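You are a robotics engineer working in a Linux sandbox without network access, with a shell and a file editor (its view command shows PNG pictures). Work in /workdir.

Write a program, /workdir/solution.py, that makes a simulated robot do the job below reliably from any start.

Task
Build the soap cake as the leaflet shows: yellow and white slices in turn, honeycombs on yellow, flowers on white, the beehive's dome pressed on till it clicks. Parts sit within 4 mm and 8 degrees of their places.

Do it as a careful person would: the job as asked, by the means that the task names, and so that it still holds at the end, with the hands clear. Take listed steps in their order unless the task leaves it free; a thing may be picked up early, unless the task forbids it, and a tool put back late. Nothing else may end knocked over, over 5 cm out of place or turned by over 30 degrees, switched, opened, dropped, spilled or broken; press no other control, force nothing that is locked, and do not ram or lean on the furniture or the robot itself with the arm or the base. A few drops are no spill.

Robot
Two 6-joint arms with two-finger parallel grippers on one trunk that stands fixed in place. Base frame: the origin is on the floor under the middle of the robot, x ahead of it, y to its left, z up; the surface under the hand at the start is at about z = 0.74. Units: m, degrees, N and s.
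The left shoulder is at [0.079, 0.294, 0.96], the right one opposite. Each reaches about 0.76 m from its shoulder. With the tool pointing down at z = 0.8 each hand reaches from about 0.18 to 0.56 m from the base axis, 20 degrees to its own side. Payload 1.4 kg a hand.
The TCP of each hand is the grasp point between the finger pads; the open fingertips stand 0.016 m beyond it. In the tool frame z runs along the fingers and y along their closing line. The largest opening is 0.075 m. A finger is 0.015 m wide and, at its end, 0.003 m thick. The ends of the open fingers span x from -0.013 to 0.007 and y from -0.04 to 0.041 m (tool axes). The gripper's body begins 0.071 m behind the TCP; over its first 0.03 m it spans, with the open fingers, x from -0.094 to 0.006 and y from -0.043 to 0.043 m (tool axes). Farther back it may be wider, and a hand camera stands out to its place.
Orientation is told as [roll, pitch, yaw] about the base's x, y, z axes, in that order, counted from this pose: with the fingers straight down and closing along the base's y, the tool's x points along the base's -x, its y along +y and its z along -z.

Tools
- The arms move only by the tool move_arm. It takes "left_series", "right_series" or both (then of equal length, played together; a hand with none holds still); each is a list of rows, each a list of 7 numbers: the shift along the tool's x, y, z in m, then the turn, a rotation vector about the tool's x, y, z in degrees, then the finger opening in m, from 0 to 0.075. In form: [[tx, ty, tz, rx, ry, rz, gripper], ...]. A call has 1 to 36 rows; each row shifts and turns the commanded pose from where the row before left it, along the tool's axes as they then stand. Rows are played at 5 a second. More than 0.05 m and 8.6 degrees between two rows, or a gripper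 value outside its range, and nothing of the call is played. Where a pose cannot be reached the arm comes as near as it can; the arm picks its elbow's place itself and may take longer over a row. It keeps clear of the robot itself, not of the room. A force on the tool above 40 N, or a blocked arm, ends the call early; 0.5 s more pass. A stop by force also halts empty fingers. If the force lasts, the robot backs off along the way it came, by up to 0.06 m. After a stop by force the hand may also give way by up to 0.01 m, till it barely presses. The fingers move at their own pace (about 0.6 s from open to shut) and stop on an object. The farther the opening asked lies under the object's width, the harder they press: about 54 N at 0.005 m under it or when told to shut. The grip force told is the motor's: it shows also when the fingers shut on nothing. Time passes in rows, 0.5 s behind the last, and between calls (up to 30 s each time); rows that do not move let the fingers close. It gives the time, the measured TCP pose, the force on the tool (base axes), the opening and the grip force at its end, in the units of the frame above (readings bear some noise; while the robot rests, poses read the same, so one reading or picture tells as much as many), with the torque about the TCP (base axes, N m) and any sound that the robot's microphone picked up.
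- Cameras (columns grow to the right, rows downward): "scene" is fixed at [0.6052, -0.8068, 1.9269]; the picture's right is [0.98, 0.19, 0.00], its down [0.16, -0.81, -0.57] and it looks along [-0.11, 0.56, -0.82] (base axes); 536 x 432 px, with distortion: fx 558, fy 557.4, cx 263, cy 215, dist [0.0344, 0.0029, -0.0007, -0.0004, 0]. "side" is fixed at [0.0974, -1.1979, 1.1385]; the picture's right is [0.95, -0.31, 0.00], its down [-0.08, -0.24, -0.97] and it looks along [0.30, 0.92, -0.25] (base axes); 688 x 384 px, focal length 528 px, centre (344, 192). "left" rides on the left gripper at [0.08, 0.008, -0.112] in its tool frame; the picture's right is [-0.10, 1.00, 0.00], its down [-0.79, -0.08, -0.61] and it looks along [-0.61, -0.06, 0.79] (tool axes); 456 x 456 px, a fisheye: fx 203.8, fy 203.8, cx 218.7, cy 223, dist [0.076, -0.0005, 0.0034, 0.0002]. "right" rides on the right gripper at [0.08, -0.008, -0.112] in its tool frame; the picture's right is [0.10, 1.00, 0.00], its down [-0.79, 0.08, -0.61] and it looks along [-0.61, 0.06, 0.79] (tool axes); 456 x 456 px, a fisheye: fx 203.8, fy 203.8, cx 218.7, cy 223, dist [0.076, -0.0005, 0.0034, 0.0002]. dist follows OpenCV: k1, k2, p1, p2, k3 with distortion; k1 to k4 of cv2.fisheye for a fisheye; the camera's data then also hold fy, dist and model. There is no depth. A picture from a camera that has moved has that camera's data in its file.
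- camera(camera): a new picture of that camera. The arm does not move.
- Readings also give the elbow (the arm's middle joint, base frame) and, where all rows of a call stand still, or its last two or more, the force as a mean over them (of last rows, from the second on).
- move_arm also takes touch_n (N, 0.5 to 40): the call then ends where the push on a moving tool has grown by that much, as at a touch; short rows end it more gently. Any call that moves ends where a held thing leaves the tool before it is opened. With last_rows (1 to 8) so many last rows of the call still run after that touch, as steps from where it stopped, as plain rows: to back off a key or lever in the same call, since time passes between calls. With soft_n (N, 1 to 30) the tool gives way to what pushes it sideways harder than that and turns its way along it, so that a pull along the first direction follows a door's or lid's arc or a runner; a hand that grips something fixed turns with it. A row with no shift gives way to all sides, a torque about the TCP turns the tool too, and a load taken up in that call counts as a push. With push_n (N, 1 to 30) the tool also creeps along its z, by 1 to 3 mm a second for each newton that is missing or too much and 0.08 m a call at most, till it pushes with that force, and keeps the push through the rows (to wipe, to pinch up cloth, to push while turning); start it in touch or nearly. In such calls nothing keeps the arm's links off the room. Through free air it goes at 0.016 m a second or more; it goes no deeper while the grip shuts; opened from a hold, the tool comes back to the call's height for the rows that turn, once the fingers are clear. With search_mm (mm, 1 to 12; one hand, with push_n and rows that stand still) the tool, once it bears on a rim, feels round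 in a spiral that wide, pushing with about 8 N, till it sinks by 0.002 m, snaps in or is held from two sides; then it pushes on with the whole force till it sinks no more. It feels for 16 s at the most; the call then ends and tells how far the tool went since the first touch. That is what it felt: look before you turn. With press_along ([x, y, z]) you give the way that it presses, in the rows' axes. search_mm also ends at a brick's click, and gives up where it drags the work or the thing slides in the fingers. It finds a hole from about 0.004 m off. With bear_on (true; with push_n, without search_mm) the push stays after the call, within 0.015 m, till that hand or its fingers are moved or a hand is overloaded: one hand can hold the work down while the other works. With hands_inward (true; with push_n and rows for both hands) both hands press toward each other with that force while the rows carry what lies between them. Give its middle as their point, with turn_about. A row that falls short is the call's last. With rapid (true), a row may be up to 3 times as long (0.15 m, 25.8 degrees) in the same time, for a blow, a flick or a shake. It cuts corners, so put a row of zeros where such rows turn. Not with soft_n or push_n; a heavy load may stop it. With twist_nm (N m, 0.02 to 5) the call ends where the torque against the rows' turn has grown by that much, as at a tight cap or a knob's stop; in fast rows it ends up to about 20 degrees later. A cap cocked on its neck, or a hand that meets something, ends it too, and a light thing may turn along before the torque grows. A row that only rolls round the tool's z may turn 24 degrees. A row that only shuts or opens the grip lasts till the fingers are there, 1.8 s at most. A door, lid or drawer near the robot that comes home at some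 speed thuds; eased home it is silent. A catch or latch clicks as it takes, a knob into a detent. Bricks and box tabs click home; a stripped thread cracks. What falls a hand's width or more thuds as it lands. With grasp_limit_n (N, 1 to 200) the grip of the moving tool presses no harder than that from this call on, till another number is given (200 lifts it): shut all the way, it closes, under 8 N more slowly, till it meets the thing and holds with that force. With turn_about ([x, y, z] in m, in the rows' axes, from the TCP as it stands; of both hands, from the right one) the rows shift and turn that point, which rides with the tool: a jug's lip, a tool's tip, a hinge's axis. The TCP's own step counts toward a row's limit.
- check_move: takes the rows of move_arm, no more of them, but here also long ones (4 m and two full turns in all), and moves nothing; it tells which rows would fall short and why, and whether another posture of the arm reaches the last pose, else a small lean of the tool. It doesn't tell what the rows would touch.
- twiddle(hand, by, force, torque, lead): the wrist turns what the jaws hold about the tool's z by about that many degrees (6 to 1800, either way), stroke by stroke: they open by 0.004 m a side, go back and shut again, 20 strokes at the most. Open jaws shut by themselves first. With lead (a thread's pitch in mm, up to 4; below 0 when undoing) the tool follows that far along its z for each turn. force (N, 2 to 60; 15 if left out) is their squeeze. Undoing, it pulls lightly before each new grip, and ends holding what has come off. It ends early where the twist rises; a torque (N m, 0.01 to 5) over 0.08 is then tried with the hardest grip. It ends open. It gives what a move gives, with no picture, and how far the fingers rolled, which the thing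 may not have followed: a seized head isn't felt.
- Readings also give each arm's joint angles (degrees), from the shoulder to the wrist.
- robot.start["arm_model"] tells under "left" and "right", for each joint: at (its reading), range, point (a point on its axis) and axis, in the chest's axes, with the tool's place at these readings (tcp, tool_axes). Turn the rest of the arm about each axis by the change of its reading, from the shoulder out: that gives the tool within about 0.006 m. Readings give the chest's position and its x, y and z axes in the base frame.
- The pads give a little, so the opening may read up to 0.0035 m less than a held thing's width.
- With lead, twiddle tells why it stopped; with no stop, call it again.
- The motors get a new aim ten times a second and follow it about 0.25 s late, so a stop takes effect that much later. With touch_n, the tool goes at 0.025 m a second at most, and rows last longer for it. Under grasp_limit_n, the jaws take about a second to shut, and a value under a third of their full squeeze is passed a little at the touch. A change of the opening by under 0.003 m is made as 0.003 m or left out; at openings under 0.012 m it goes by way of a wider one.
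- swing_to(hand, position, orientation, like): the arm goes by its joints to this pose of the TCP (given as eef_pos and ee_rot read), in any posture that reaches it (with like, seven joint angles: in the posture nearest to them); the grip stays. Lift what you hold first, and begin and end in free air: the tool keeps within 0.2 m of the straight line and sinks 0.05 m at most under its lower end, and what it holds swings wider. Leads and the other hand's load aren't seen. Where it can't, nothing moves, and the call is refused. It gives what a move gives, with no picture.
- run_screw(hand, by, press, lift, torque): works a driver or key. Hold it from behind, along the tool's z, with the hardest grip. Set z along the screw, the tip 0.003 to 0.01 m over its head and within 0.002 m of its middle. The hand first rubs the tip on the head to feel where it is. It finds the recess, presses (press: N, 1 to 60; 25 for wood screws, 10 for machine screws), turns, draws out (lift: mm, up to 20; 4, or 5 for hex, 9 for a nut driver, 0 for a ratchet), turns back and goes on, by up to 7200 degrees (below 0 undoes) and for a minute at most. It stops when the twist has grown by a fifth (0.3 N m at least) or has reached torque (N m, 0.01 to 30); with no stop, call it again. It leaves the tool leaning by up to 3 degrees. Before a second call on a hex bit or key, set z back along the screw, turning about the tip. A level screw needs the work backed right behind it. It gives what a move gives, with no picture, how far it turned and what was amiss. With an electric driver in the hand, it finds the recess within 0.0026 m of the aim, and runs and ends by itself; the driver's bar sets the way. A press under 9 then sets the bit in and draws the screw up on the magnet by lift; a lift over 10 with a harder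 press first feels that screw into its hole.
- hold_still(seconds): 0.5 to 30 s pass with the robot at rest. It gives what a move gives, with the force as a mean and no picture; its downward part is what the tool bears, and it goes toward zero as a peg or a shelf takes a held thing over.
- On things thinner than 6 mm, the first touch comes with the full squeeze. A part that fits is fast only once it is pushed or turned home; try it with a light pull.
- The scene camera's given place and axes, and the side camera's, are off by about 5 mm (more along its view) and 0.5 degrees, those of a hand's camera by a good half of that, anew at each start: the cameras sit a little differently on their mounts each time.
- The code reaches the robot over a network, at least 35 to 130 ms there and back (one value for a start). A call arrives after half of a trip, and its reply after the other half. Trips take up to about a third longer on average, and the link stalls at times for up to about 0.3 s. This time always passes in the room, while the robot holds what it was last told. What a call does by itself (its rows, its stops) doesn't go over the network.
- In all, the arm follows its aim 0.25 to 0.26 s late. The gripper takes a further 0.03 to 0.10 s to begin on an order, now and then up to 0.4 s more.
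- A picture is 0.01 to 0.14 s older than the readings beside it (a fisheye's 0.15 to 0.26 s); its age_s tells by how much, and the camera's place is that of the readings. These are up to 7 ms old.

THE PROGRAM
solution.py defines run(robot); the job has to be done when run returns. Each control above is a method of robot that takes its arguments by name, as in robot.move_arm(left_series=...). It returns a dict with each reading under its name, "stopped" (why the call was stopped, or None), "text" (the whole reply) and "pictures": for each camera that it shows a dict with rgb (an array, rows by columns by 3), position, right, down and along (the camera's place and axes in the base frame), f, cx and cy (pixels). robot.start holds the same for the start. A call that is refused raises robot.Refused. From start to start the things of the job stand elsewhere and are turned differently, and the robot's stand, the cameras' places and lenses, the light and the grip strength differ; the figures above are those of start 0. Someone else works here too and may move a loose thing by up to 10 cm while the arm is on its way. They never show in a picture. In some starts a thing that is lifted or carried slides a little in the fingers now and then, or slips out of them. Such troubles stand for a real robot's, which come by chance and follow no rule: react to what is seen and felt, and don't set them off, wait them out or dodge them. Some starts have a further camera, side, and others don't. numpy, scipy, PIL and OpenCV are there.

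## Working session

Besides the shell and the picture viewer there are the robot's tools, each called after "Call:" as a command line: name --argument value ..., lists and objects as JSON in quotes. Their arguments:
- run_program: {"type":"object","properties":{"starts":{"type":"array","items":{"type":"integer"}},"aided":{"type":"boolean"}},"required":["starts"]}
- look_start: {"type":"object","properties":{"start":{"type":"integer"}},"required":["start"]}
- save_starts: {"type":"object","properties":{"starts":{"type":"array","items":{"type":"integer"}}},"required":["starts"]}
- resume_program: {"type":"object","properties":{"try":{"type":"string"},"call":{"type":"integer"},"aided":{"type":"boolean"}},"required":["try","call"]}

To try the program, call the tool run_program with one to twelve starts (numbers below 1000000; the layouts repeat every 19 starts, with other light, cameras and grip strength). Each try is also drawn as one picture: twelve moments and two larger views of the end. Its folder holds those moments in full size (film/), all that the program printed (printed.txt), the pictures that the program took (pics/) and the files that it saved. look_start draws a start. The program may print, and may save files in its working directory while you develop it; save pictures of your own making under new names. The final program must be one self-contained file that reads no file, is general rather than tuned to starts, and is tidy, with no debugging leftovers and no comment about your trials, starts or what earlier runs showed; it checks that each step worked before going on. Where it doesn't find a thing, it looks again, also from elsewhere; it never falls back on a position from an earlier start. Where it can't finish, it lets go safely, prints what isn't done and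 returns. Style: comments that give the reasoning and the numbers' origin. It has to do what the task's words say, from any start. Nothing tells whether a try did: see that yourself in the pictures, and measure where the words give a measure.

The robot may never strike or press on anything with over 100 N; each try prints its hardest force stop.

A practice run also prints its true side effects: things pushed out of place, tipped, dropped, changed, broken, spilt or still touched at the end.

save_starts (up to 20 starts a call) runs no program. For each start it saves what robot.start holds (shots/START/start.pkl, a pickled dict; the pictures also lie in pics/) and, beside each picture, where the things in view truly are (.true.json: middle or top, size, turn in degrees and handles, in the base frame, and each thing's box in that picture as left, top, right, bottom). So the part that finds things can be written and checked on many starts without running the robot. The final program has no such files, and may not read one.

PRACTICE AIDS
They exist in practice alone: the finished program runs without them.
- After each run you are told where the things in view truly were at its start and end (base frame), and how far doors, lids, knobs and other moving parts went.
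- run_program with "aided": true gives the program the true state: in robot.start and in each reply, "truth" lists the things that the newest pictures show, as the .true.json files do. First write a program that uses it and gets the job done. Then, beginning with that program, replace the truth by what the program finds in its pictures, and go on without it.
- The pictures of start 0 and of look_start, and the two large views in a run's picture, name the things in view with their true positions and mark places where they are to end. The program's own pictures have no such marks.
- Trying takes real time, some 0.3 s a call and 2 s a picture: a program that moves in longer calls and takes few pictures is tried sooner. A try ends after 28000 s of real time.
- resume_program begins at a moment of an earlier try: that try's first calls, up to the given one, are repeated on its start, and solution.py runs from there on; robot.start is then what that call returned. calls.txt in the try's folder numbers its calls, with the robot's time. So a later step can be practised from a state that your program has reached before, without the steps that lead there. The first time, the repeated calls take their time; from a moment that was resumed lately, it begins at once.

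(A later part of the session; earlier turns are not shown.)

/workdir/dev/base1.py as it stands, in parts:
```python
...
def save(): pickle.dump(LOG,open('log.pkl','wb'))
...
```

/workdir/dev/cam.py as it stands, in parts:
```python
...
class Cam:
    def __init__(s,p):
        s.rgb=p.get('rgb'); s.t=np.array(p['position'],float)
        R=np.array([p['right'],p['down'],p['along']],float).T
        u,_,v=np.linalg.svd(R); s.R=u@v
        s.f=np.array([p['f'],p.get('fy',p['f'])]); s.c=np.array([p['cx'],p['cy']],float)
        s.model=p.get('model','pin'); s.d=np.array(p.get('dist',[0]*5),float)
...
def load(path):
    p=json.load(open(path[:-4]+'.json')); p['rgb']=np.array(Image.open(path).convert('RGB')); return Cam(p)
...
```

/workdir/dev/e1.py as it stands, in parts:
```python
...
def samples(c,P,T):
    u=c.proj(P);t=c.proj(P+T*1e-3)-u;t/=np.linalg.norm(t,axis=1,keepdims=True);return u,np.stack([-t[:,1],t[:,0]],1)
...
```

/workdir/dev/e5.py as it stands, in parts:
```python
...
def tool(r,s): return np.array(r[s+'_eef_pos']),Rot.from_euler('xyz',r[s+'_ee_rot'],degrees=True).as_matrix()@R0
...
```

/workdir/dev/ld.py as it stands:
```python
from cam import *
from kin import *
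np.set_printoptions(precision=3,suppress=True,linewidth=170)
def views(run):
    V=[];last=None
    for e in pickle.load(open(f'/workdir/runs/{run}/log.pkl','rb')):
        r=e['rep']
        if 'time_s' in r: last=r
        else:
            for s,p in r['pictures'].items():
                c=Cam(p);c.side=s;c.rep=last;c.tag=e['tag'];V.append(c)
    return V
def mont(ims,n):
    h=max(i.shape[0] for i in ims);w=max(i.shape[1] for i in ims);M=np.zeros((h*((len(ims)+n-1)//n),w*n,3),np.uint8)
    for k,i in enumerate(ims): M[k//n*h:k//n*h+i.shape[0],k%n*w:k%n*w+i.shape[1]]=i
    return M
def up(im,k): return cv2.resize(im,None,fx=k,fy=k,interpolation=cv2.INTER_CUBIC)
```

View /workdir/v/a.png

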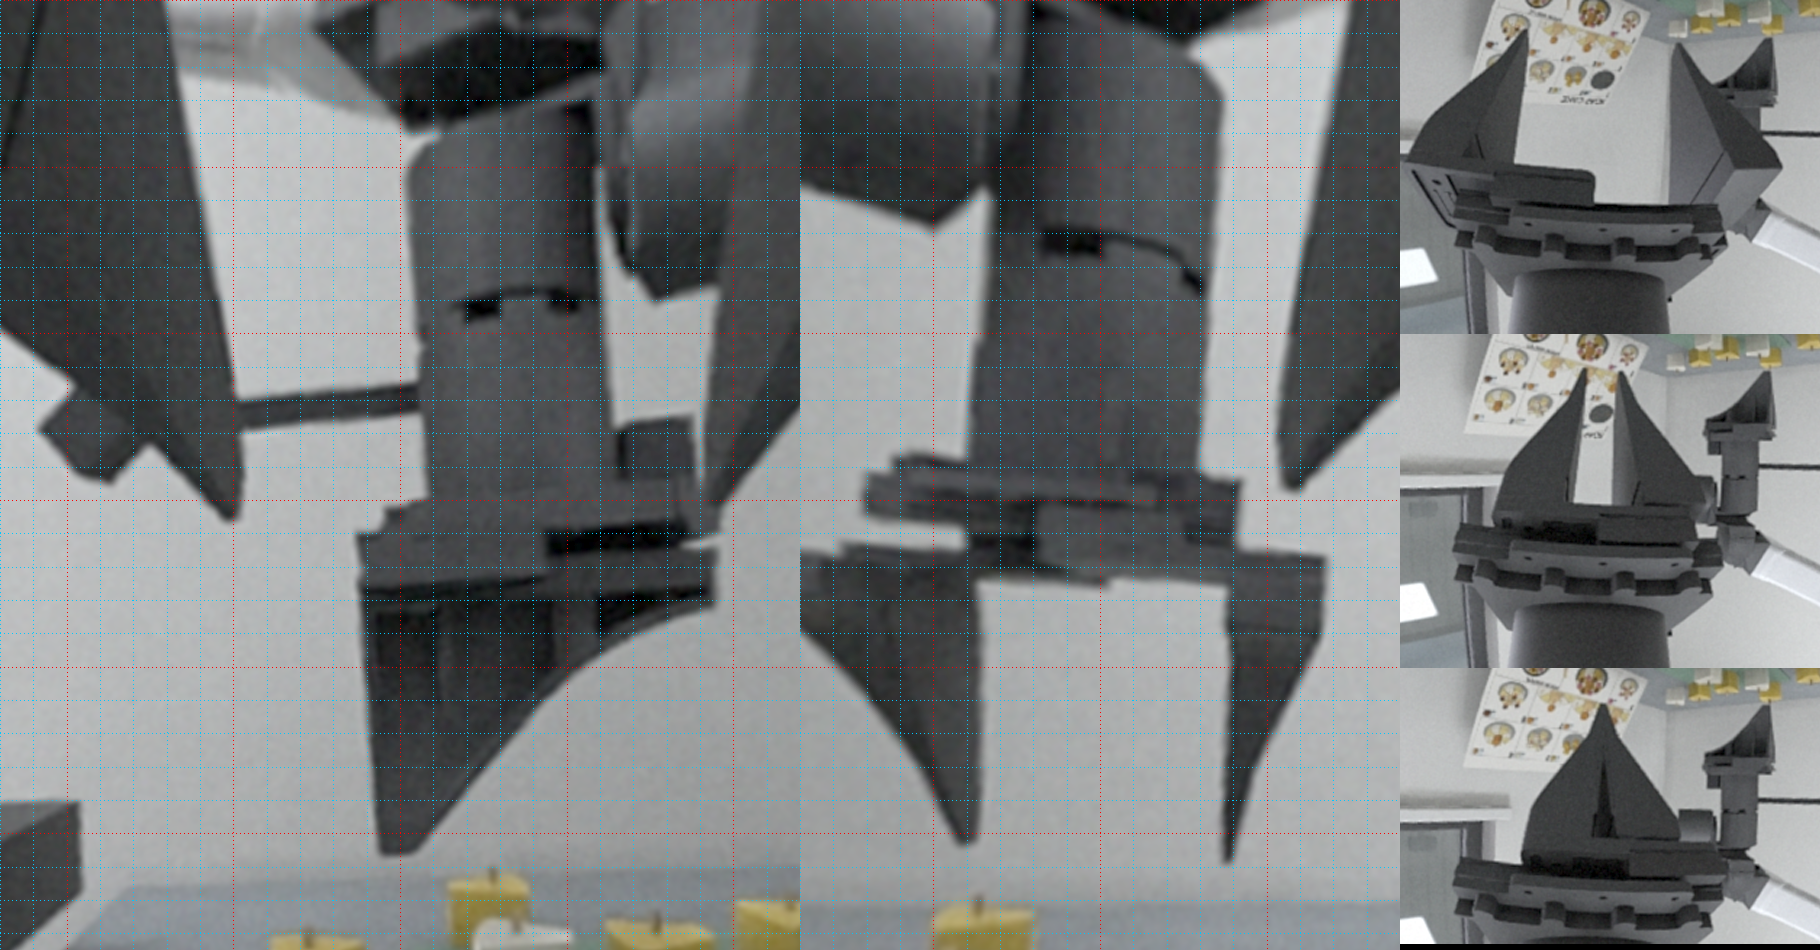

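```bash
mkdir -p /workdir/src; cd /workdir/src; cat > 00_head.py <<'E'
"""Build the soap cake."""
import itertools

import cv2
import numpy as np
from scipy.spatial import ConvexHull
from scipy.spatial.transform import Rotation

MM = 0.001
DEG = np.pi / 180
UP = np.array([0.0, 0.0, 1.0])
TABLE = 0.74            # height of the table top, from the task
MAT = 6 * MM            # thickness of the two green mats
OPEN = 0.075            # widest opening of the fingers


E
cat > 10_pose.py <<'E'
# ---------------------------------------------------------------------------------------------
# Poses are 4 x 4 matrices. A twist is a small turn (rad) and a shift (m) of a named point.
# ---------------------------------------------------------------------------------------------

def turn(vector):
    return cv2.Rodrigues(np.asarray(vector, float))[0]


def pose(position=(0, 0, 0), rotation=np.eye(3)):
    result = np.eye(4)
    result[:3, :3], result[:3, 3] = rotation, position
    return result


def flat_pose(position, yaw=0.0):
    return pose(position, turn(UP * yaw))


def inverse(frame):
    return pose(-frame[:3, :3].T @ frame[:3, 3], frame[:3, :3].T)


def carry(frame, points):
    return np.asarray(points) @ frame[:3, :3].T + frame[:3, 3]


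def shifted(frame, shift):
    return pose(frame[:3, 3] + shift, frame[:3, :3])


def nudged(frame, twist):
    return pose(frame[:3, 3] + twist[3:], turn(twist[:3]) @ frame[:3, :3])


def twist_between(start, end):
    rotation = Rotation.from_matrix(end[:3, :3] @ start[:3, :3].T)
    return np.r_[rotation.as_rotvec(), end[:3, 3] - start[:3, 3]]


def lever(offset):
    """Matrix that tells a twist at a point that lies `offset` farther on."""
    result = np.eye(6)
    result[3:, :3] = np.cross(np.eye(3), offset).T
    return result


def twist_axes(rotation):
    """Matrix that tells a twist, given in these axes, in the outer axes."""
    return np.kron(np.eye(2), rotation)


def yaw_of(frame):
    return np.arctan2(frame[1, 0], frame[0, 0])


def lean_of(frame):
    return np.arccos(np.clip(frame[2, 2], -1, 1))


def wrapped(angle, period=2 * np.pi):
    return (angle + period / 2) % period - period / 2


def length(vectors):
    return np.linalg.norm(vectors, axis=-1)


def unit(vectors):
    return vectors / (length(vectors)[..., None] + 1e-12)


def polar(radius, angles):
    return np.stack([radius * np.cos(angles), radius * np.sin(angles)], -1)


def circle(count, phase=0.0):
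    return polar(1.0, phase + np.arange(count) * 2 * np.pi / count)


# ---------------------------------------------------------------------------------------------
# One arm, in a frame at shoulder height over its first axis. The figures are those of
# robot.start["arm_model"] with the upper arm upright, the forearm level and the tool down.
# ---------------------------------------------------------------------------------------------

DOWN = np.diag([-1.0, 1.0, -1.0])
JOINT_POINTS = np.array([[0, 0, 0], [0.02, 0, 0], [0.02, 0, 0.264],
                         [0.265, 0, 0.324], [0.265, 0, 0.25], [0.265, 0, 0.25]])
JOINT_AXES = np.array([[0, 0, 1.0], [0, 1, 0], [0, 1, 0], [0, 1, 0], [-1, 0, 0], [0, 0, -1]])
TOOL_AT_REST = pose([0.221, 0, 0.0837], DOWN)
WRIST_IN_TOOL = np.array([-0.044, 0, -0.1663])
UPPER_ARM, WRIST_LINK = 0.264, 0.074
FOREARM, FOREARM_BEND = np.hypot(0.245, 0.06), np.arctan2(0.245, 0.06)
# The elbow's lower bound is where the arm is stretched; the others are the joints' ranges.
JOINT_LOW = np.array([-148, -88, -FOREARM_BEND / DEG, -178, -88, -118]) * DEG
JOINT_HIGH = np.array([148, 118, 85, -2, 88, 118]) * DEG


def tool_axes(heading, tilt):
    """Fingers that close level and lean from straight down by `tilt` toward `heading`."""
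    return turn(UP * heading) @ turn([0, -tilt, 0]) @ DOWN


def forward(angles):
    """Tool pose, and a point and the direction of each joint's axis."""
    frame, points, axes = np.eye(4), [], []
    for point, axis, angle in zip(JOINT_POINTS, JOINT_AXES, angles):
        points.append(carry(frame, point))
        axes.append(frame[:3, :3] @ axis)
        rotation = turn(axis * angle)
        frame = frame @ pose(point - rotation @ point, rotation)
    return frame @ TOOL_AT_REST, np.array(points), np.array(axes)


def joint_twists(points, axes, at):
    return np.vstack([axes.T, np.cross(axes, at - points).T])


def backward(tool):
    """Joint angles for a tool pose, or None beyond the arm's length. The last two axes meet in
    the wrist point, which lies in the plane of the three parallel joints."""
    wrist = carry(tool, WRIST_IN_TOOL)
    swivel = np.arctan2(wrist[1], wrist[0])
    rest = turn(-UP * swivel) @ tool[:3, :3] @ DOWN
    pitch = np.arctan2(rest[0, 2], rest[2, 2])
    bend, roll = np.arcsin(np.clip(rest[1, 2], -1, 1)), -np.arctan2(rest[1, 0], rest[1, 1])
    out = np.hypot(*wrist[:2]) + WRIST_LINK * np.sin(pitch) - JOINT_POINTS[1, 0]
    high = wrist[2] + WRIST_LINK * np.cos(pitch)
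    cosine = (out ** 2 + high ** 2 - UPPER_ARM ** 2 - FOREARM ** 2) / (2 * UPPER_ARM * FOREARM)
    if abs(cosine) > 1:
        return None
    fold = np.arccos(cosine)
    shoulder = np.arctan2(out, high) - np.arctan2(FOREARM * np.sin(fold),
                                                  UPPER_ARM + FOREARM * cosine)
    elbow = fold - FOREARM_BEND
    return np.array([swivel, shoulder, elbow, pitch - shoulder - elbow, bend, roll])


def weight_torques(tool, points, axes):
    """Rough gravity torque (N m) at each joint; only its course over postures matters."""
    middles = [points[1:3].mean(0), points[2:4].mean(0), points[4] + 0.05 * tool[:3, 2]]
    torques = np.zeros(6)
    for middle, weight, last in zip(middles, (14.0, 10.0, 10.0), (2, 3, 5)):
        torques[:last] += (axes[:last] * np.cross(middle - points[:last], -UP * weight)).sum(1)
    return torques


E
cat > 20_shapes.py <<'E'
# ---------------------------------------------------------------------------------------------
# Shapes: the edges that a camera sees, and convex blocks that hide things and take up room.
# ---------------------------------------------------------------------------------------------

PLANES = 16     # every block is kept as this many planes, so that blocks can be stacked


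class Blocks:
    """Convex blocks, each as the planes round it and as a ball that holds it."""

    def __init__(self, planes, middles, radii):
        self.planes, self.middles, self.radii = planes, middles, radii

    @staticmethod
    def around(point_sets):
        planes, middles, radii = [], [], []
        for points in point_sets:
            faces = np.unique(ConvexHull(points).equations.round(6), axis=0)
            planes.append(faces[np.arange(PLANES) % len(faces)])
            middles.append((points.min(0) + points.max(0)) / 2)
            radii.append(length(points - middles[-1]).max())
        return Blocks(np.array(planes), np.array(middles), np.array(radii))

    @staticmethod
    def joined(groups):
        return Blocks(*(np.concatenate([getattr(group, name) for group in groups])
                        for name in ("planes", "middles", "radii")))

    def placed(self, frame):
        return Blocks(self.planes @ inverse(frame), carry(frame, self.middles), self.radii)

    def hide(self, eye, points, margin):
        """For each point and block: does the block, widened by margin, lie before the point?"""
        hidden = np.zeros((len(points), len(self.radii)), bool)
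        sight, far = unit(points - eye), length(points - eye)
        along = sight @ (self.middles - eye).T
        aside = length(self.middles - eye) ** 2 - along ** 2
        near = (aside < (self.radii + margin) ** 2) & (along - self.radii < far[:, None])
        ray, block = np.nonzero(near)
        planes = self.planes[block]
        height = planes[..., :3] @ eye + planes[..., 3] - margin * length(planes[..., :2])
        rate = (planes[..., :3] * sight[ray, None]).sum(-1) + 1e-12
        enters = np.where(rate < 0, -height / rate, 0).max(1)
        leaves = np.where(rate > 0, -height / rate, 9).min(1)
        hidden[ray, block] = enters < np.minimum(leaves, far[ray] - 2 * margin - MM)
        return hidden

    def clearance(self, points, enough=0.04):
        """Least distance from the points to any block (below zero inside), up to `enough`."""
        rough = length(points[:, None] - self.middles) - self.radii
        point, block = np.nonzero(rough < enough)
        planes = self.planes[block]
        heights = (planes[..., :3] * points[point, None]).sum(-1) + planes[..., 3]
        return heights.max(1).min(initial=enough)


def prism(outline, low, high):
    return np.array([[x, y, z] for x, y in outline for z in (low, high)], float)


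class Shape:
    """Edge samples and blocks of one kind of thing. Sizes are given in mm."""
    SPACING = 2.5       # about 3 pixels at the distance of the fingertips
    CREASE = 52 * DEG   # blunter edges show only where they form the outline

    def __init__(self):
        self.samples, self.corners = [], []

    def line(self, start, end, faces=None, need=1, ridge=False, block=-1):
        """An edge between two faces. It shows when at least `need` of them face the camera; with
        need 0, when just one does."""
        start, end = np.asarray(start, float), np.asarray(end, float)
        faces = np.array([UP, -UP] if faces is None else faces)
        count = int(np.ceil(length(end - start) / self.SPACING))
        for step in range(count):
            point = start + (end - start) * (step + 0.5) / count
            self.samples.append(np.r_[point * MM, (end - start) * MM / count, faces.ravel(),
                                      need, ridge, block])
        return self

    def loft(self, outline, profile, middle=(0, 0), block=None):
        """The outline, scaled and raised along a profile of (scale, height) pairs."""
        rings = np.array([np.c_[outline * scale + middle, np.full(len(outline), height)]
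                          for scale, height in profile])
        ahead = np.roll(rings, -1, 1)
        faces = unit(np.cross(ahead[1:] - rings[:-1], rings[1:] - ahead[:-1]))
        own = -1 if block is None else len(self.corners)

        def edge(start, end, left, right):
            sharp = left @ right < np.cos(self.CREASE)
            hollow = np.cross(left, right) @ (end - start) < 0
            if sharp or not hollow and left @ right < 0.9999:
                self.line(start, end, [left, right], sharp * (1 + hollow), block=own)

        for band, corner in itertools.product(range(len(faces)), range(len(outline))):
            edge(rings[band, corner], rings[band + 1, corner],
                 faces[band, corner - 1], faces[band, corner])
            if band:
                edge(rings[band, corner], ahead[band, corner],
                     faces[band, corner], faces[band - 1, corner])
        if block is not None:
            self.block(block, profile[0][1], profile[-1][1])
        return self

    def lathe(self, profile, count=32):
        widest = max(radius for radius, _ in profile)
        return self.loft(circle(count), profile, block=circle(12) * widest * 1.02)

    def peg(self, radius, foot, top, tip, taper):
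        return self.lathe([(radius, foot), (radius, top - taper), (tip, top), (0, top)], 12)

    def mark(self, outline, height, side=1):
        """An outline drawn on a top face (or, with side -1, on a bottom face)."""
        for start, end in zip(outline, np.roll(outline, -1, 0)):
            self.line([*start, height], [*end, height], [UP * side, UP * side], block=0)
        return self

    def block(self, outline, low, high):
        self.corners.append(prism(outline, low, high) * MM)
        return self

    def done(self):
        data = np.array(self.samples)
        self.points, self.steps, self.left, self.right = np.split(data[:, :12], 4, 1)
        self.need, self.ridge, self.own = data[:, 12], data[:, 13] > 0, data[:, 14].astype(int)
        self.blocks = Blocks.around(self.corners) if self.corners else None
        return self


# The parts' sizes (mm) were measured in close pictures from the hand cameras. Each part has its
# origin in the middle of its foot, under its peg or hole; its x points outward on the cake.
G = dict(floor=9., rim=17., rin=90., rib=12., cpr=5., cpt=3., cph=25.,
         sx0=-31., sx1=24., sw0=10., sw1=30.5, sh=42., pegr=3., pegt=1.8, pegh=55., hole=3.4,
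         hr=17., dot=10.3, dotr=4.3, fd=10.8, fr=5.2,
         b0=21., b1=23., bh=14., s0=16.5, s1=18.5, s_h=14., v0=23., v1=25., vh=60., vs=98.,
         d0=11., d1=13.3, d2=12., d3=8.5, d4=4., dh=20.)


def barrel(waist, belly, low, high):
    return [(waist + (belly - waist) * np.sin(part * np.pi), low + (high - low) * part)
            for part in (0, 0.2, 0.5, 0.8, 1)]


def make_shapes(g):
    shapes = {}
    shape = Shape().loft(circle(96), [(0, 0), (102, 0), (102, g['rim']), (g['rin'], g['rim']),
                                      (g['rin'], g['floor']), (0, g['floor'])],
                         block=circle(12) * 102)
    shape.corners[0] = prism(circle(12) * 102, 0, g['floor']) * MM
    shape.peg(g['cpr'], g['floor'], g['cph'], g['cpt'], 6)
    for way in circle(8, np.pi / 8):
        shape.line([*way * 39, g['rib']], [*way * 86, g['rib']], ridge=True, block=0)
    for one, other in zip(circle(12), np.roll(circle(12), 1, 0)):
        shape.block([one * 92, one * 103, other * 92, other * 103], g['floor'], g['rim'])
    shapes['plate'] = shape.done()
    angles = np.linspace(-1, 1, 9) * np.arcsin(g['sw1'] / 85)
    outline = np.vstack([[g['sx0'], -g['sw0']], polar(85, angles) + [g['sx1'] - 85, 0], [g['sx0'], g['sw0']]])
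    shapes['slice'] = Shape().loft(outline, [(0, 0), (1, 0), (1, g['sh']), (0, g['sh'])], block=outline).peg(g['pegr'], g['sh'], g['pegh'], g['pegt'], 3).done()
    shape = Shape().loft(circle(6) * g['hr'], [(0, 0), (1, 0), (1, 14), (0, 14)], block=circle(6) * 17)
    for way in circle(6):
        shape.mark(way * g['dot'] + circle(6) * g['dotr'], 13.5)
    shapes['comb'] = shape.mark(circle(12) * g['hole'], 14).done()
    half = np.pi / 8 + np.arcsin(g['fd'] * np.sin(np.pi / 8) / g['fr'])
    outline = np.vstack([polar(g['fd'], a) + polar(g['fr'], a + np.linspace(-half, half, 5)[:-1]) for a in np.arange(8) * np.pi / 4])
    shapes['flower'] = Shape().loft(outline, [(0, 0), (1, 0), (1, 14), (0, 14)], block=circle(8) * 17).mark(circle(12) * g['hole'], 14).done()
    for name, a, b, h in (('big', 'b0', 'b1', 'bh'), ('small', 's0', 's1', 's_h')):
        shapes[name] = Shape().lathe([(0, 0), *barrel(g[a], g[b], 0, g[h]), (0, g[h])]).mark(circle(12) * g['hole'], g[h]).done()
    h = g['vh'] / 4
    shapes['hive'] = Shape().lathe([(0, 0)] + [p for k in range(4) for p in barrel(g['v0'], g['v1'], k * h, k * h + h)[k > 0:]] + [(0, 4 * h)]).peg(g['pegr'], 4 * h, g['vs'], g['pegt'], 3).done()
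    h = g['dh']
    shapes['dome'] = Shape().lathe([(0, 0), (g['d0'], 0), (g['d1'], .2 * h), (g['d1'], .4 * h), (g['d2'], .62 * h), (g['d3'], .86 * h), (g['d4'], h), (0, h)]).done()
    return shapes


E
cat > 30_view.py <<'E'
# ---------------------------------------------------------------------------------------------
# Pictures from the hand cameras
# ---------------------------------------------------------------------------------------------

class View:
    """One fisheye picture, with maps of its edges. `frame` is where the camera is thought to be."""
    ZOOM = 2        # edges are looked up in an enlarged picture, to find them between pixels

    def __init__(self, picture, frame):
        self.rgb, self.frame = picture["rgb"], frame
        self.focal = np.array([picture["f"], picture["fy"]])
        self.centre = np.array([picture["cx"], picture["cy"]])
        self.bulge = np.r_[picture["dist"][3::-1], 1.0]
        image = self.rgb.astype(np.float32) / 255
        self.colour = cv2.GaussianBlur(image, (0, 0), 0.8)
        # The lens leaves the corners black; their border is no edge of any thing.
        lit = cv2.GaussianBlur(image.max(2), (0, 0), 1.0) > 0.035
        spans = cv2.convexHull(np.argwhere(lit)[:, ::-1].astype(np.int32))
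        self.lit = cv2.erode(cv2.fillConvexPoly(np.zeros(lit.shape, np.uint8), spans, 1),
                             np.ones((11, 11), np.uint8), borderValue=0)
        large = cv2.resize(image, None, fx=self.ZOOM, fy=self.ZOOM, interpolation=cv2.INTER_CUBIC)
        large = cv2.GaussianBlur(large, (0, 0), 0.6 * self.ZOOM)
        across = cv2.Sobel(large, cv2.CV_32F, 1, 0, scale=self.ZOOM / 8)
        down = cv2.Sobel(large, cv2.CV_32F, 0, 1, scale=self.ZOOM / 8)
        gold = (large[..., 0] - large[..., 2]) / (large.sum(2) + 0.1)
        gold = cv2.GaussianBlur(gold, (0, 0), self.ZOOM) - cv2.blur(gold, (31, 31))
        self.maps = np.dstack([(across * across).sum(2), (across * down).sum(2),
                               (down * down).sum(2), gold])
        # Most of a picture is bare table, so the median slope is the camera's grain.
        slopes = np.sqrt(self.maps[::4, ::4, 0] + self.maps[::4, ::4, 2])
        self.grain = max(2.0 * np.median(slopes[self.lit[::2, ::2] > 0]), 0.008)

    @property
    def eye(self):
        return self.frame[:3, 3]

    def project(self, points):
        local = (points - self.eye) @ self.frame[:3, :3]
        off_axis = length(local[..., :2]) + 1e-12
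        angle = np.arctan2(off_axis, local[..., 2])
        radius = angle * np.polyval(self.bulge, angle ** 2)
        return local[..., :2] * (radius / off_axis)[..., None] * self.focal + self.centre

    def sight(self, pixels):
        plane = (pixels - self.centre) / self.focal
        radius = length(plane) + 1e-12
        angle = radius
        for _ in range(10):
            angle = radius / np.polyval(self.bulge, angle ** 2)
        local = np.concatenate([plane * (np.sin(angle) / radius)[..., None],
                                np.cos(angle)[..., None]], -1)
        return local @ self.frame[:3, :3].T

    def on_level(self, pixels, height):
        sight = self.sight(pixels)
        return self.eye + sight * ((height - self.eye[2]) / np.minimum(sight[..., 2:], -1e-6))

    def shows(self, pixels):
        return self.look_up(self.lit, pixels, cv2.INTER_NEAREST) > 0

    @staticmethod
    def look_up(image, pixels, method=cv2.INTER_LINEAR):
        grid = pixels.astype(np.float32).reshape(len(pixels), -1, 2)
        values = cv2.remap(image, grid, None, method)
        return values.reshape(pixels.shape[:-1] + image.shape[2:])

    def strength(self, pixels, normals, ridge):
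        """How clear an edge with this normal (or a gold ridge) is at each pixel; 1 is faint."""
        xx, xy, yy, gold = np.moveaxis(self.look_up(self.maps, (pixels + 0.5) * self.ZOOM - 0.5),
                                       -1, 0)
        nx, ny = normals.astype(np.float32).T[..., None]
        across = np.maximum(xx * nx * nx + 2 * xy * nx * ny + yy * ny * ny, 0)
        step = np.sqrt(across) - 0.7 * np.sqrt(np.maximum(xx + yy - across, 0))
        return np.maximum(np.where(ridge[:, None], gold / 0.025, step / self.grain), 0)


class Outline:
    """The edge samples of a shape that a view should show."""
    WORTH = 10      # the errors of one edge's samples go together: so many count as independent
    BLUR = 0.25     # pixels, the error of such a sample

    def __init__(self, view, shape, frame, others=None):
        self.view, self.shape = view, shape
        eye = carry(inverse(frame), view.eye)
        toward = unit(eye - shape.points)
        facing = np.stack([(toward * shape.left).sum(1), (toward * shape.right).sum(1)])
        count = (facing > 0).sum(0)
        keep = np.where(shape.need == 0, count == 1, count >= shape.need)
        keep &= (shape.need == 0) | (facing.max(0) > 0.12)      # not on a face seen edge-on
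        self.take(np.flatnonzero(keep), frame)
        self.whole = self.weights.sum()
        keep = view.shows(self.pixels) if len(self.index) else np.zeros(0, bool)
        if shape.blocks is not None:
            hidden = shape.blocks.hide(eye, self.points, 0.3 * MM)
            keep &= ~(hidden & (self.own[:, None] != np.arange(hidden.shape[1]))).any(1)
        if others is not None:
            keep &= ~others.hide(view.eye, carry(frame, self.points), 1.2 * MM).any(1)
        self.take(self.index[keep], frame)
        self.size = self.weights.sum()      # length in pixels

    def take(self, index, frame):
        self.index, self.points = index, self.shape.points[index]
        self.ridge, self.own = self.shape.ridge[index], self.shape.own[index]
        self.place(frame)

    def place(self, frame):
        self.world = carry(frame, self.points)
        self.pixels = self.view.project(self.world)
        steps = self.view.project(self.world + self.shape.steps[self.index] @ frame[:3, :3].T)
        steps -= self.pixels
        self.weights = np.minimum(length(steps), 4.0)
        self.normals = unit(steps[:, ::-1] * [-1, 1])

    def scores(self, shifts):
        """Share of the outline that meets an edge, for each shift in the picture."""
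        some = slice(None, None, 1 + len(self.index) // 200)
        strength = self.view.strength(self.pixels[some, None] + shifts, self.normals[some],
                                      self.ridge[some])
        return self.weights[some] @ (strength / (1 + strength)) / self.weights[some].sum()

    def gaps(self, reach):
        """Distance (pixels) from each sample to the likeliest edge, and how clear that is."""
        steps = np.arange(-np.ceil(2.5 * reach + 1), np.ceil(2.5 * reach + 1) + 0.1, 0.5)
        strength = self.view.strength(
            self.pixels[:, None] + self.normals[:, None] * steps[:, None], self.normals, self.ridge)
        before, here, after = strength[:, :-2], strength[:, 1:-1], strength[:, 2:]
        clear = ((here > before) & (here >= after)) * here ** 2 / (1 + here ** 2)
        best = (clear * np.exp(-0.5 * (steps[1:-1] / reach) ** 2)).argmax(1)
        pick = np.arange(len(best)), best
        bend = np.minimum(before[pick] - 2 * here[pick] + after[pick], -1e-6)
        between = np.clip(0.25 * (before[pick] - after[pick]) / bend, -0.25, 0.25)
        return steps[best + 1] + between, clear[pick]

    def rates(self, origin):
        """Pixels that each sample moves along its normal for a twist at the origin."""
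        moved = self.view.project(self.world[:, None] + np.eye(3) * 1e-5) - self.pixels[:, None]
        slope = (moved * self.normals[:, None]).sum(-1) / 1e-5
        return np.hstack([np.cross(self.world - origin, slope), slope])


class Fit:
    """Lays a shape over a picture, starting from a pose with a known doubt (6 x 6 covariance).
    Gives the twist to the best pose, what the picture tells about it, and a score from 0 to 1."""

    def __init__(self, view, shape, frame, doubt, others=None, period=2 * np.pi):
        self.view, self.shape, self.start, self.others = view, shape, frame, others
        self.doubt = doubt + np.diag([0.2 * DEG] * 3 + [0.2 * MM] * 3) ** 2
        self.twist, self.score, self.size, self.share = np.zeros(6), 0.0, 0.0, 0.0
        self.frame = frame
        outline = Outline(view, shape, frame, others)
        if outline.size > 20:
            self.search(outline, period)
            self.refine()

    def search(self, outline, period):
        """Tries all shifts in the picture, and turns about the vertical, within the doubt."""
        view, middle = self.view, outline.world.mean(0)
        rates = (view.project(middle + np.eye(3) * 1e-5) - view.project(middle)).T / 1e-5
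        rates = rates @ lever(middle - self.start[:3, 3])[3:]
        spread = rates @ self.doubt @ rates.T + 0.5 * np.eye(2)
        reach = np.minimum(np.ceil(3.5 * np.sqrt(np.diag(spread))), 22)
        shifts = np.stack(np.meshgrid(*(np.arange(-r, r + 1) for r in reach)), -1).reshape(-1, 2)
        oddness = (shifts @ np.linalg.inv(spread) * shifts).sum(1)
        shifts, oddness = shifts[oddness < 14], oddness[oddness < 14]
        yaw_doubt = np.sqrt(self.doubt[2, 2])
        count = int(min(3 * yaw_doubt, period / 2) / (7 * DEG) + 0.3)
        best = -1.0
        for yaw in np.arange(-count, count + 1) * 7 * DEG:
            twist = np.r_[0, 0, yaw, 0, 0, 0]
            turned = outline if yaw == 0 else Outline(view, self.shape, nudged(self.start, twist),
                                                      self.others)
            if turned.size < 20:
                continue
            scores = turned.scores(shifts) - 0.006 * (oddness + (yaw / yaw_doubt) ** 2)
            if scores.max() > best:
                best = scores.max()
                self.twist = twist + self.doubt @ rates.T @ np.linalg.solve(
                    spread - 0.4 * np.eye(2), shifts[scores.argmax()])

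    def refine(self):
        prior = np.linalg.inv(self.doubt)
        for step, reach in enumerate((2.0, 1.5, 1.2, 1.0, 0.8, 0.8, 0.8)):
            self.frame = nudged(self.start, self.twist)
            if step in (0, 3):
                outline = Outline(self.view, self.shape, self.frame, self.others)
                if outline.size < 20:
                    return
            outline.place(self.frame)
            gaps, clear = outline.gaps(reach)
            weights = outline.weights * clear / (1 + (gaps / (0.6 * reach)) ** 2) ** 2
            # Long outlines have more independent stretches, about as the root of their length.
            weights *= outline.WORTH / outline.BLUR ** 2 / np.sqrt(150 * outline.size)
            rates = outline.rates(self.frame[:3, 3])
            self.information = rates.T * weights @ rates
            self.pull = rates.T @ (weights * gaps) + self.information @ self.twist
            self.twist = np.linalg.solve(self.information + prior, self.pull)
        self.frame, self.outline = nudged(self.start, self.twist), outline
        self.size, self.share = outline.size, outline.size / outline.whole
        self.score = outline.weights @ (clear * np.exp(-gaps ** 2)) / outline.weights.sum()
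        self.oddness = self.twist @ prior @ self.twist


E
cd ..; cat > dev/core.py <<'E'
import glob,pickle,json,sys,time
for f in sorted(glob.glob('/workdir/src/*.py')): exec(compile(open(f).read(),f,'exec'))
from PIL import Image
np.set_printoptions(precision=2,suppress=True,linewidth=170)
def show(im,path='/workdir/v/a.png'): Image.fromarray(np.clip(im,0,255).astype(np.uint8)).save(path)
def mont(ims,n):
    h=max(i.shape[0] for i in ims);w=max(i.shape[1] for i in ims);M=np.zeros((h*((len(ims)+n-1)//n),w*n,3),np.uint8)
    for k,i in enumerate(ims): M[k//n*h:k//n*h+i.shape[0],k%n*w:k%n*w+i.shape[1]]=i
    return M
def camframe(p):
    u,_,v=np.linalg.svd(np.array([p['right'],p['down'],p['along']],float).T);return pose(p['position'],u@v)
def overlay(view,outlines,centre=None,half=45,k=4,text=''):
    if centre is None: x0,y0,w,h=0,0,456,300
    else: x0,y0,w,h=int(centre[0])-half,int(centre[1])-half,2*half,2*half
    im=cv2.warpAffine(view.rgb,np.array([[k,0,-k*x0],[0,k,-k*y0]],float),(int(w*k),int(h*k)),flags=cv2.INTER_CUBIC)
    for j,o in enumerate(outlines):
        for u in (o.pixels if hasattr(o,'pixels') else o): 
            q=tuple(np.round((u-[x0,y0])*k).astype(int));col=[(255,0,0),(0,255,255),(0,0,255),(0,255,0),(255,0,255)][j%5]
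            cv2.rectangle(im,q,(q[0]+(k>2),q[1]+(k>2)),col,-1)
    cv2.putText(im,text,(2,12),0,.42,(255,255,255));return im
E
cat > dev/e6.py <<'E'
from core import *
import ld
V=ld.pickle.load(open('/workdir/runs/005_start5/log.pkl','rb'))
P=[(e['tag'],list(e['rep']['pictures'].values())[0]) for e in V if e['rep']['pictures']]
t=time.time();S=make_shapes(G);print(time.time()-t,{k:len(s.points) for k,s in S.items()})
X={'flower':('flower',[.485,-.237,.746],-95),'honey':('comb',[.556,-.204,.746],-125),'ring':('small',[.536,-.087,.746],0),'dome':('dome',[.645,-.144,.74],0),'hive':('hive',[.645,-.063,.74],0),'ringA':('big',[.262,.018,.74],0),'yellow':('slice',[.442,.447,.746],0),'plate':('plate',[.49,.055,.74],0),'white':('slice',[.524,.231,.746],178)}
ims=[];J=[]
for i in (14,15,16,17,18,19,20,21,22,23,24,25,29,30,31,32,33,34):
    tag,p=P[i];t=time.time();v=View(p,camframe(p));t1=time.time();k,x,yaw=X[tag]
    f=Fit(v,S[k],flat_pose(x,yaw*DEG),np.diag([3*DEG,3*DEG,(60 if k=='slice' else 5)*DEG,.008,.008,.005])**2)
    print(tag,'%.2f %.2f'%(t1-t,time.time()-t1),round(v.grain,3),round(f.score,2),int(f.size),f.twist[:3]/DEG,f.twist[3:]/MM)
    h={'plate':150,'hive':75,'slice':50}.get(k,37.5)
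    ims.append(overlay(v,[f.outline],f.outline.pixels.mean(0),int(h),150/h));J.append((k,p,f.frame))
pickle.dump(J,open('/workdir/dev/fits5.pkl','wb'))
show(mont(ims,6))
E
cd dev; python3 e6.py
```

```text
0.18476581573486328 {'plate': 2096, 'slice': 451, 'comb': 204, 'flower': 332, 'big': 588, 'small': 588, 'hive': 2136, 'dome': 640}
flower 0.13 0.04 0.019 0.72 175 [ 0.907 -1.146 -0.199] [ 0.765 -0.289 -3.577]
flower 0.11 0.05 0.019 0.49 444 [ 0.304 -4.126  0.009] [1.686 1.957 3.724]
honey 0.11 0.09 0.019 0.68 481 [ 0.98  -1.575  0.693] [3.092 3.592 0.03 ]
honey 0.12 0.06 0.021 0.7 479 [ 1.176 -0.863  0.774] [2.539 2.247 5.437]
ring 0.10 0.05 0.02 0.74 284 [ 1.237 -0.755 -0.676] [-1.557  2.03   4.045]
ring 0.10 0.04 0.02 0.72 290 [ 1.351 -2.189 -0.848] [-1.682  4.997  7.23 ]
dome 0.09 0.03 0.021 0.71 116 [ 0.088 -1.481  1.147] [0.418 3.518 6.484]
dome 0.11 0.03 0.02 0.65 133 [ 0.551  0.654 -0.605] [2.819 4.972 6.831]
hive 0.10 0.04 0.022 0.45 442 [ 1.172 -2.877  0.843] [2.467 8.134 9.718]
hive 0.09 0.04 0.021 0.45 439 [ 0.005 -1.106  0.267] [5.243 9.986 8.568]
ringA 0.09 0.05 0.019 0.72 292 [ 1.649 -1.451  0.657] [-4.505  5.227  6.576]
ringA 0.10 0.04 0.02 0.68 297 [ 2.097 -1.255  0.409] [-4.601  5.765 10.926]
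yellow 0.10 0.69 0.011 0.19 374 [-0.561  1.186 29.05 ] [ 2.503 -2.645  1.069]
yellow 0.11 0.52 0.014 0.28 435 [ 0.393  2.171 15.809] [ 1.008 -4.788 -0.878]
white 0.09 0.65 0.016 0.93 342 [-1.129  0.668  2.065] [-0.618  0.216 -6.55 ]
white 0.09 0.56 0.016 0.62 385 [0.081 1.537 4.804] [-5.323 -2.028 -3.559]
plate 0.10 0.10 0.016 0.8 1803 [-0.65   3.247  1.587] [-2.197 -1.28   0.195]
plate 0.10 0.11 0.018 0.28 1771 [-0.258 -0.085  5.514] [ 0.226 -3.38   2.971]
```

View /workdir/v/a.png

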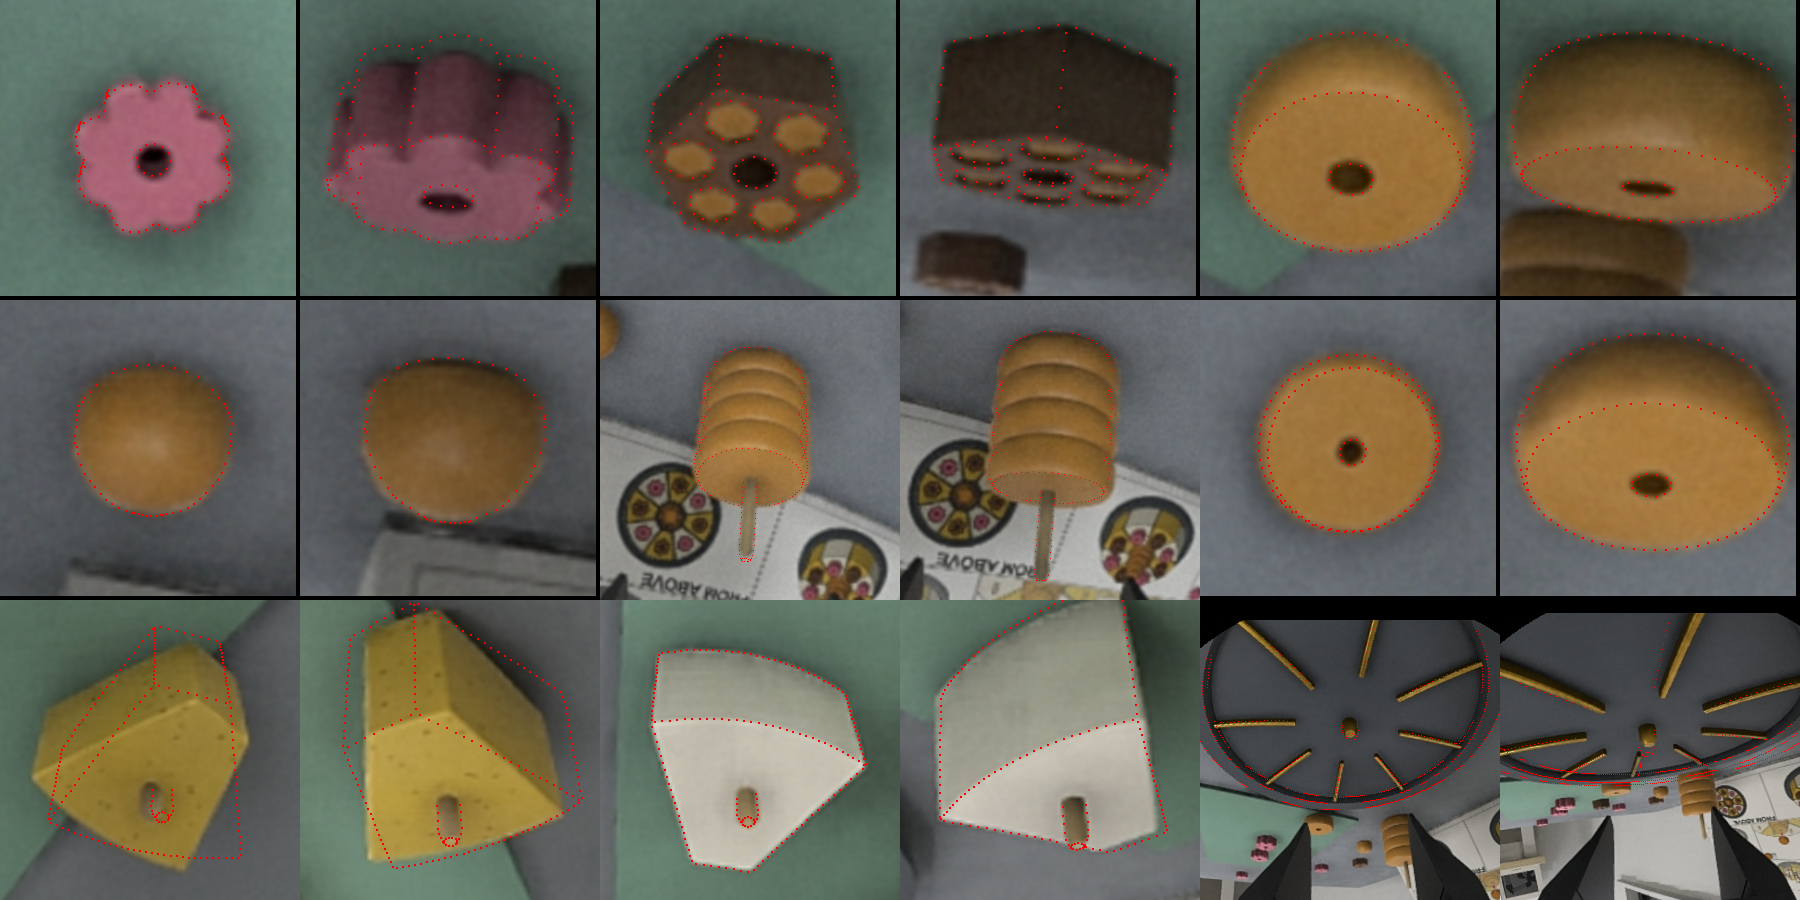

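```bash
cd /workdir; ls -R src dev | head -60; wc -l src/* dev/*.py
```

```text
dev:
base0.py
base1.py
cal0.pkl
cam.py
core.py
e0.py
e1.py
e2.py
e3.py
e4.py
e5.py
e6.py
fits5.pkl
k0.py
kin.py
ld.py
plot.py

src:
00_head.py
10_pose.py
20_shapes.py
30_view.py
   16 src/00_head.py
  146 src/10_pose.py
  174 src/20_shapes.py
  202 src/30_view.py
   37 dev/base0.py
   68 dev/base1.py
   46 dev/cam.py
   20 dev/core.py
   30 dev/e0.py
   57 dev/e1.py
   38 dev/e2.py
   23 dev/e3.py
   13 dev/e4.py
   19 dev/e5.py
   15 dev/e6.py
   27 dev/k0.py
   31 dev/kin.py
   17 dev/ld.py
   14 dev/plot.py
  993 total
```

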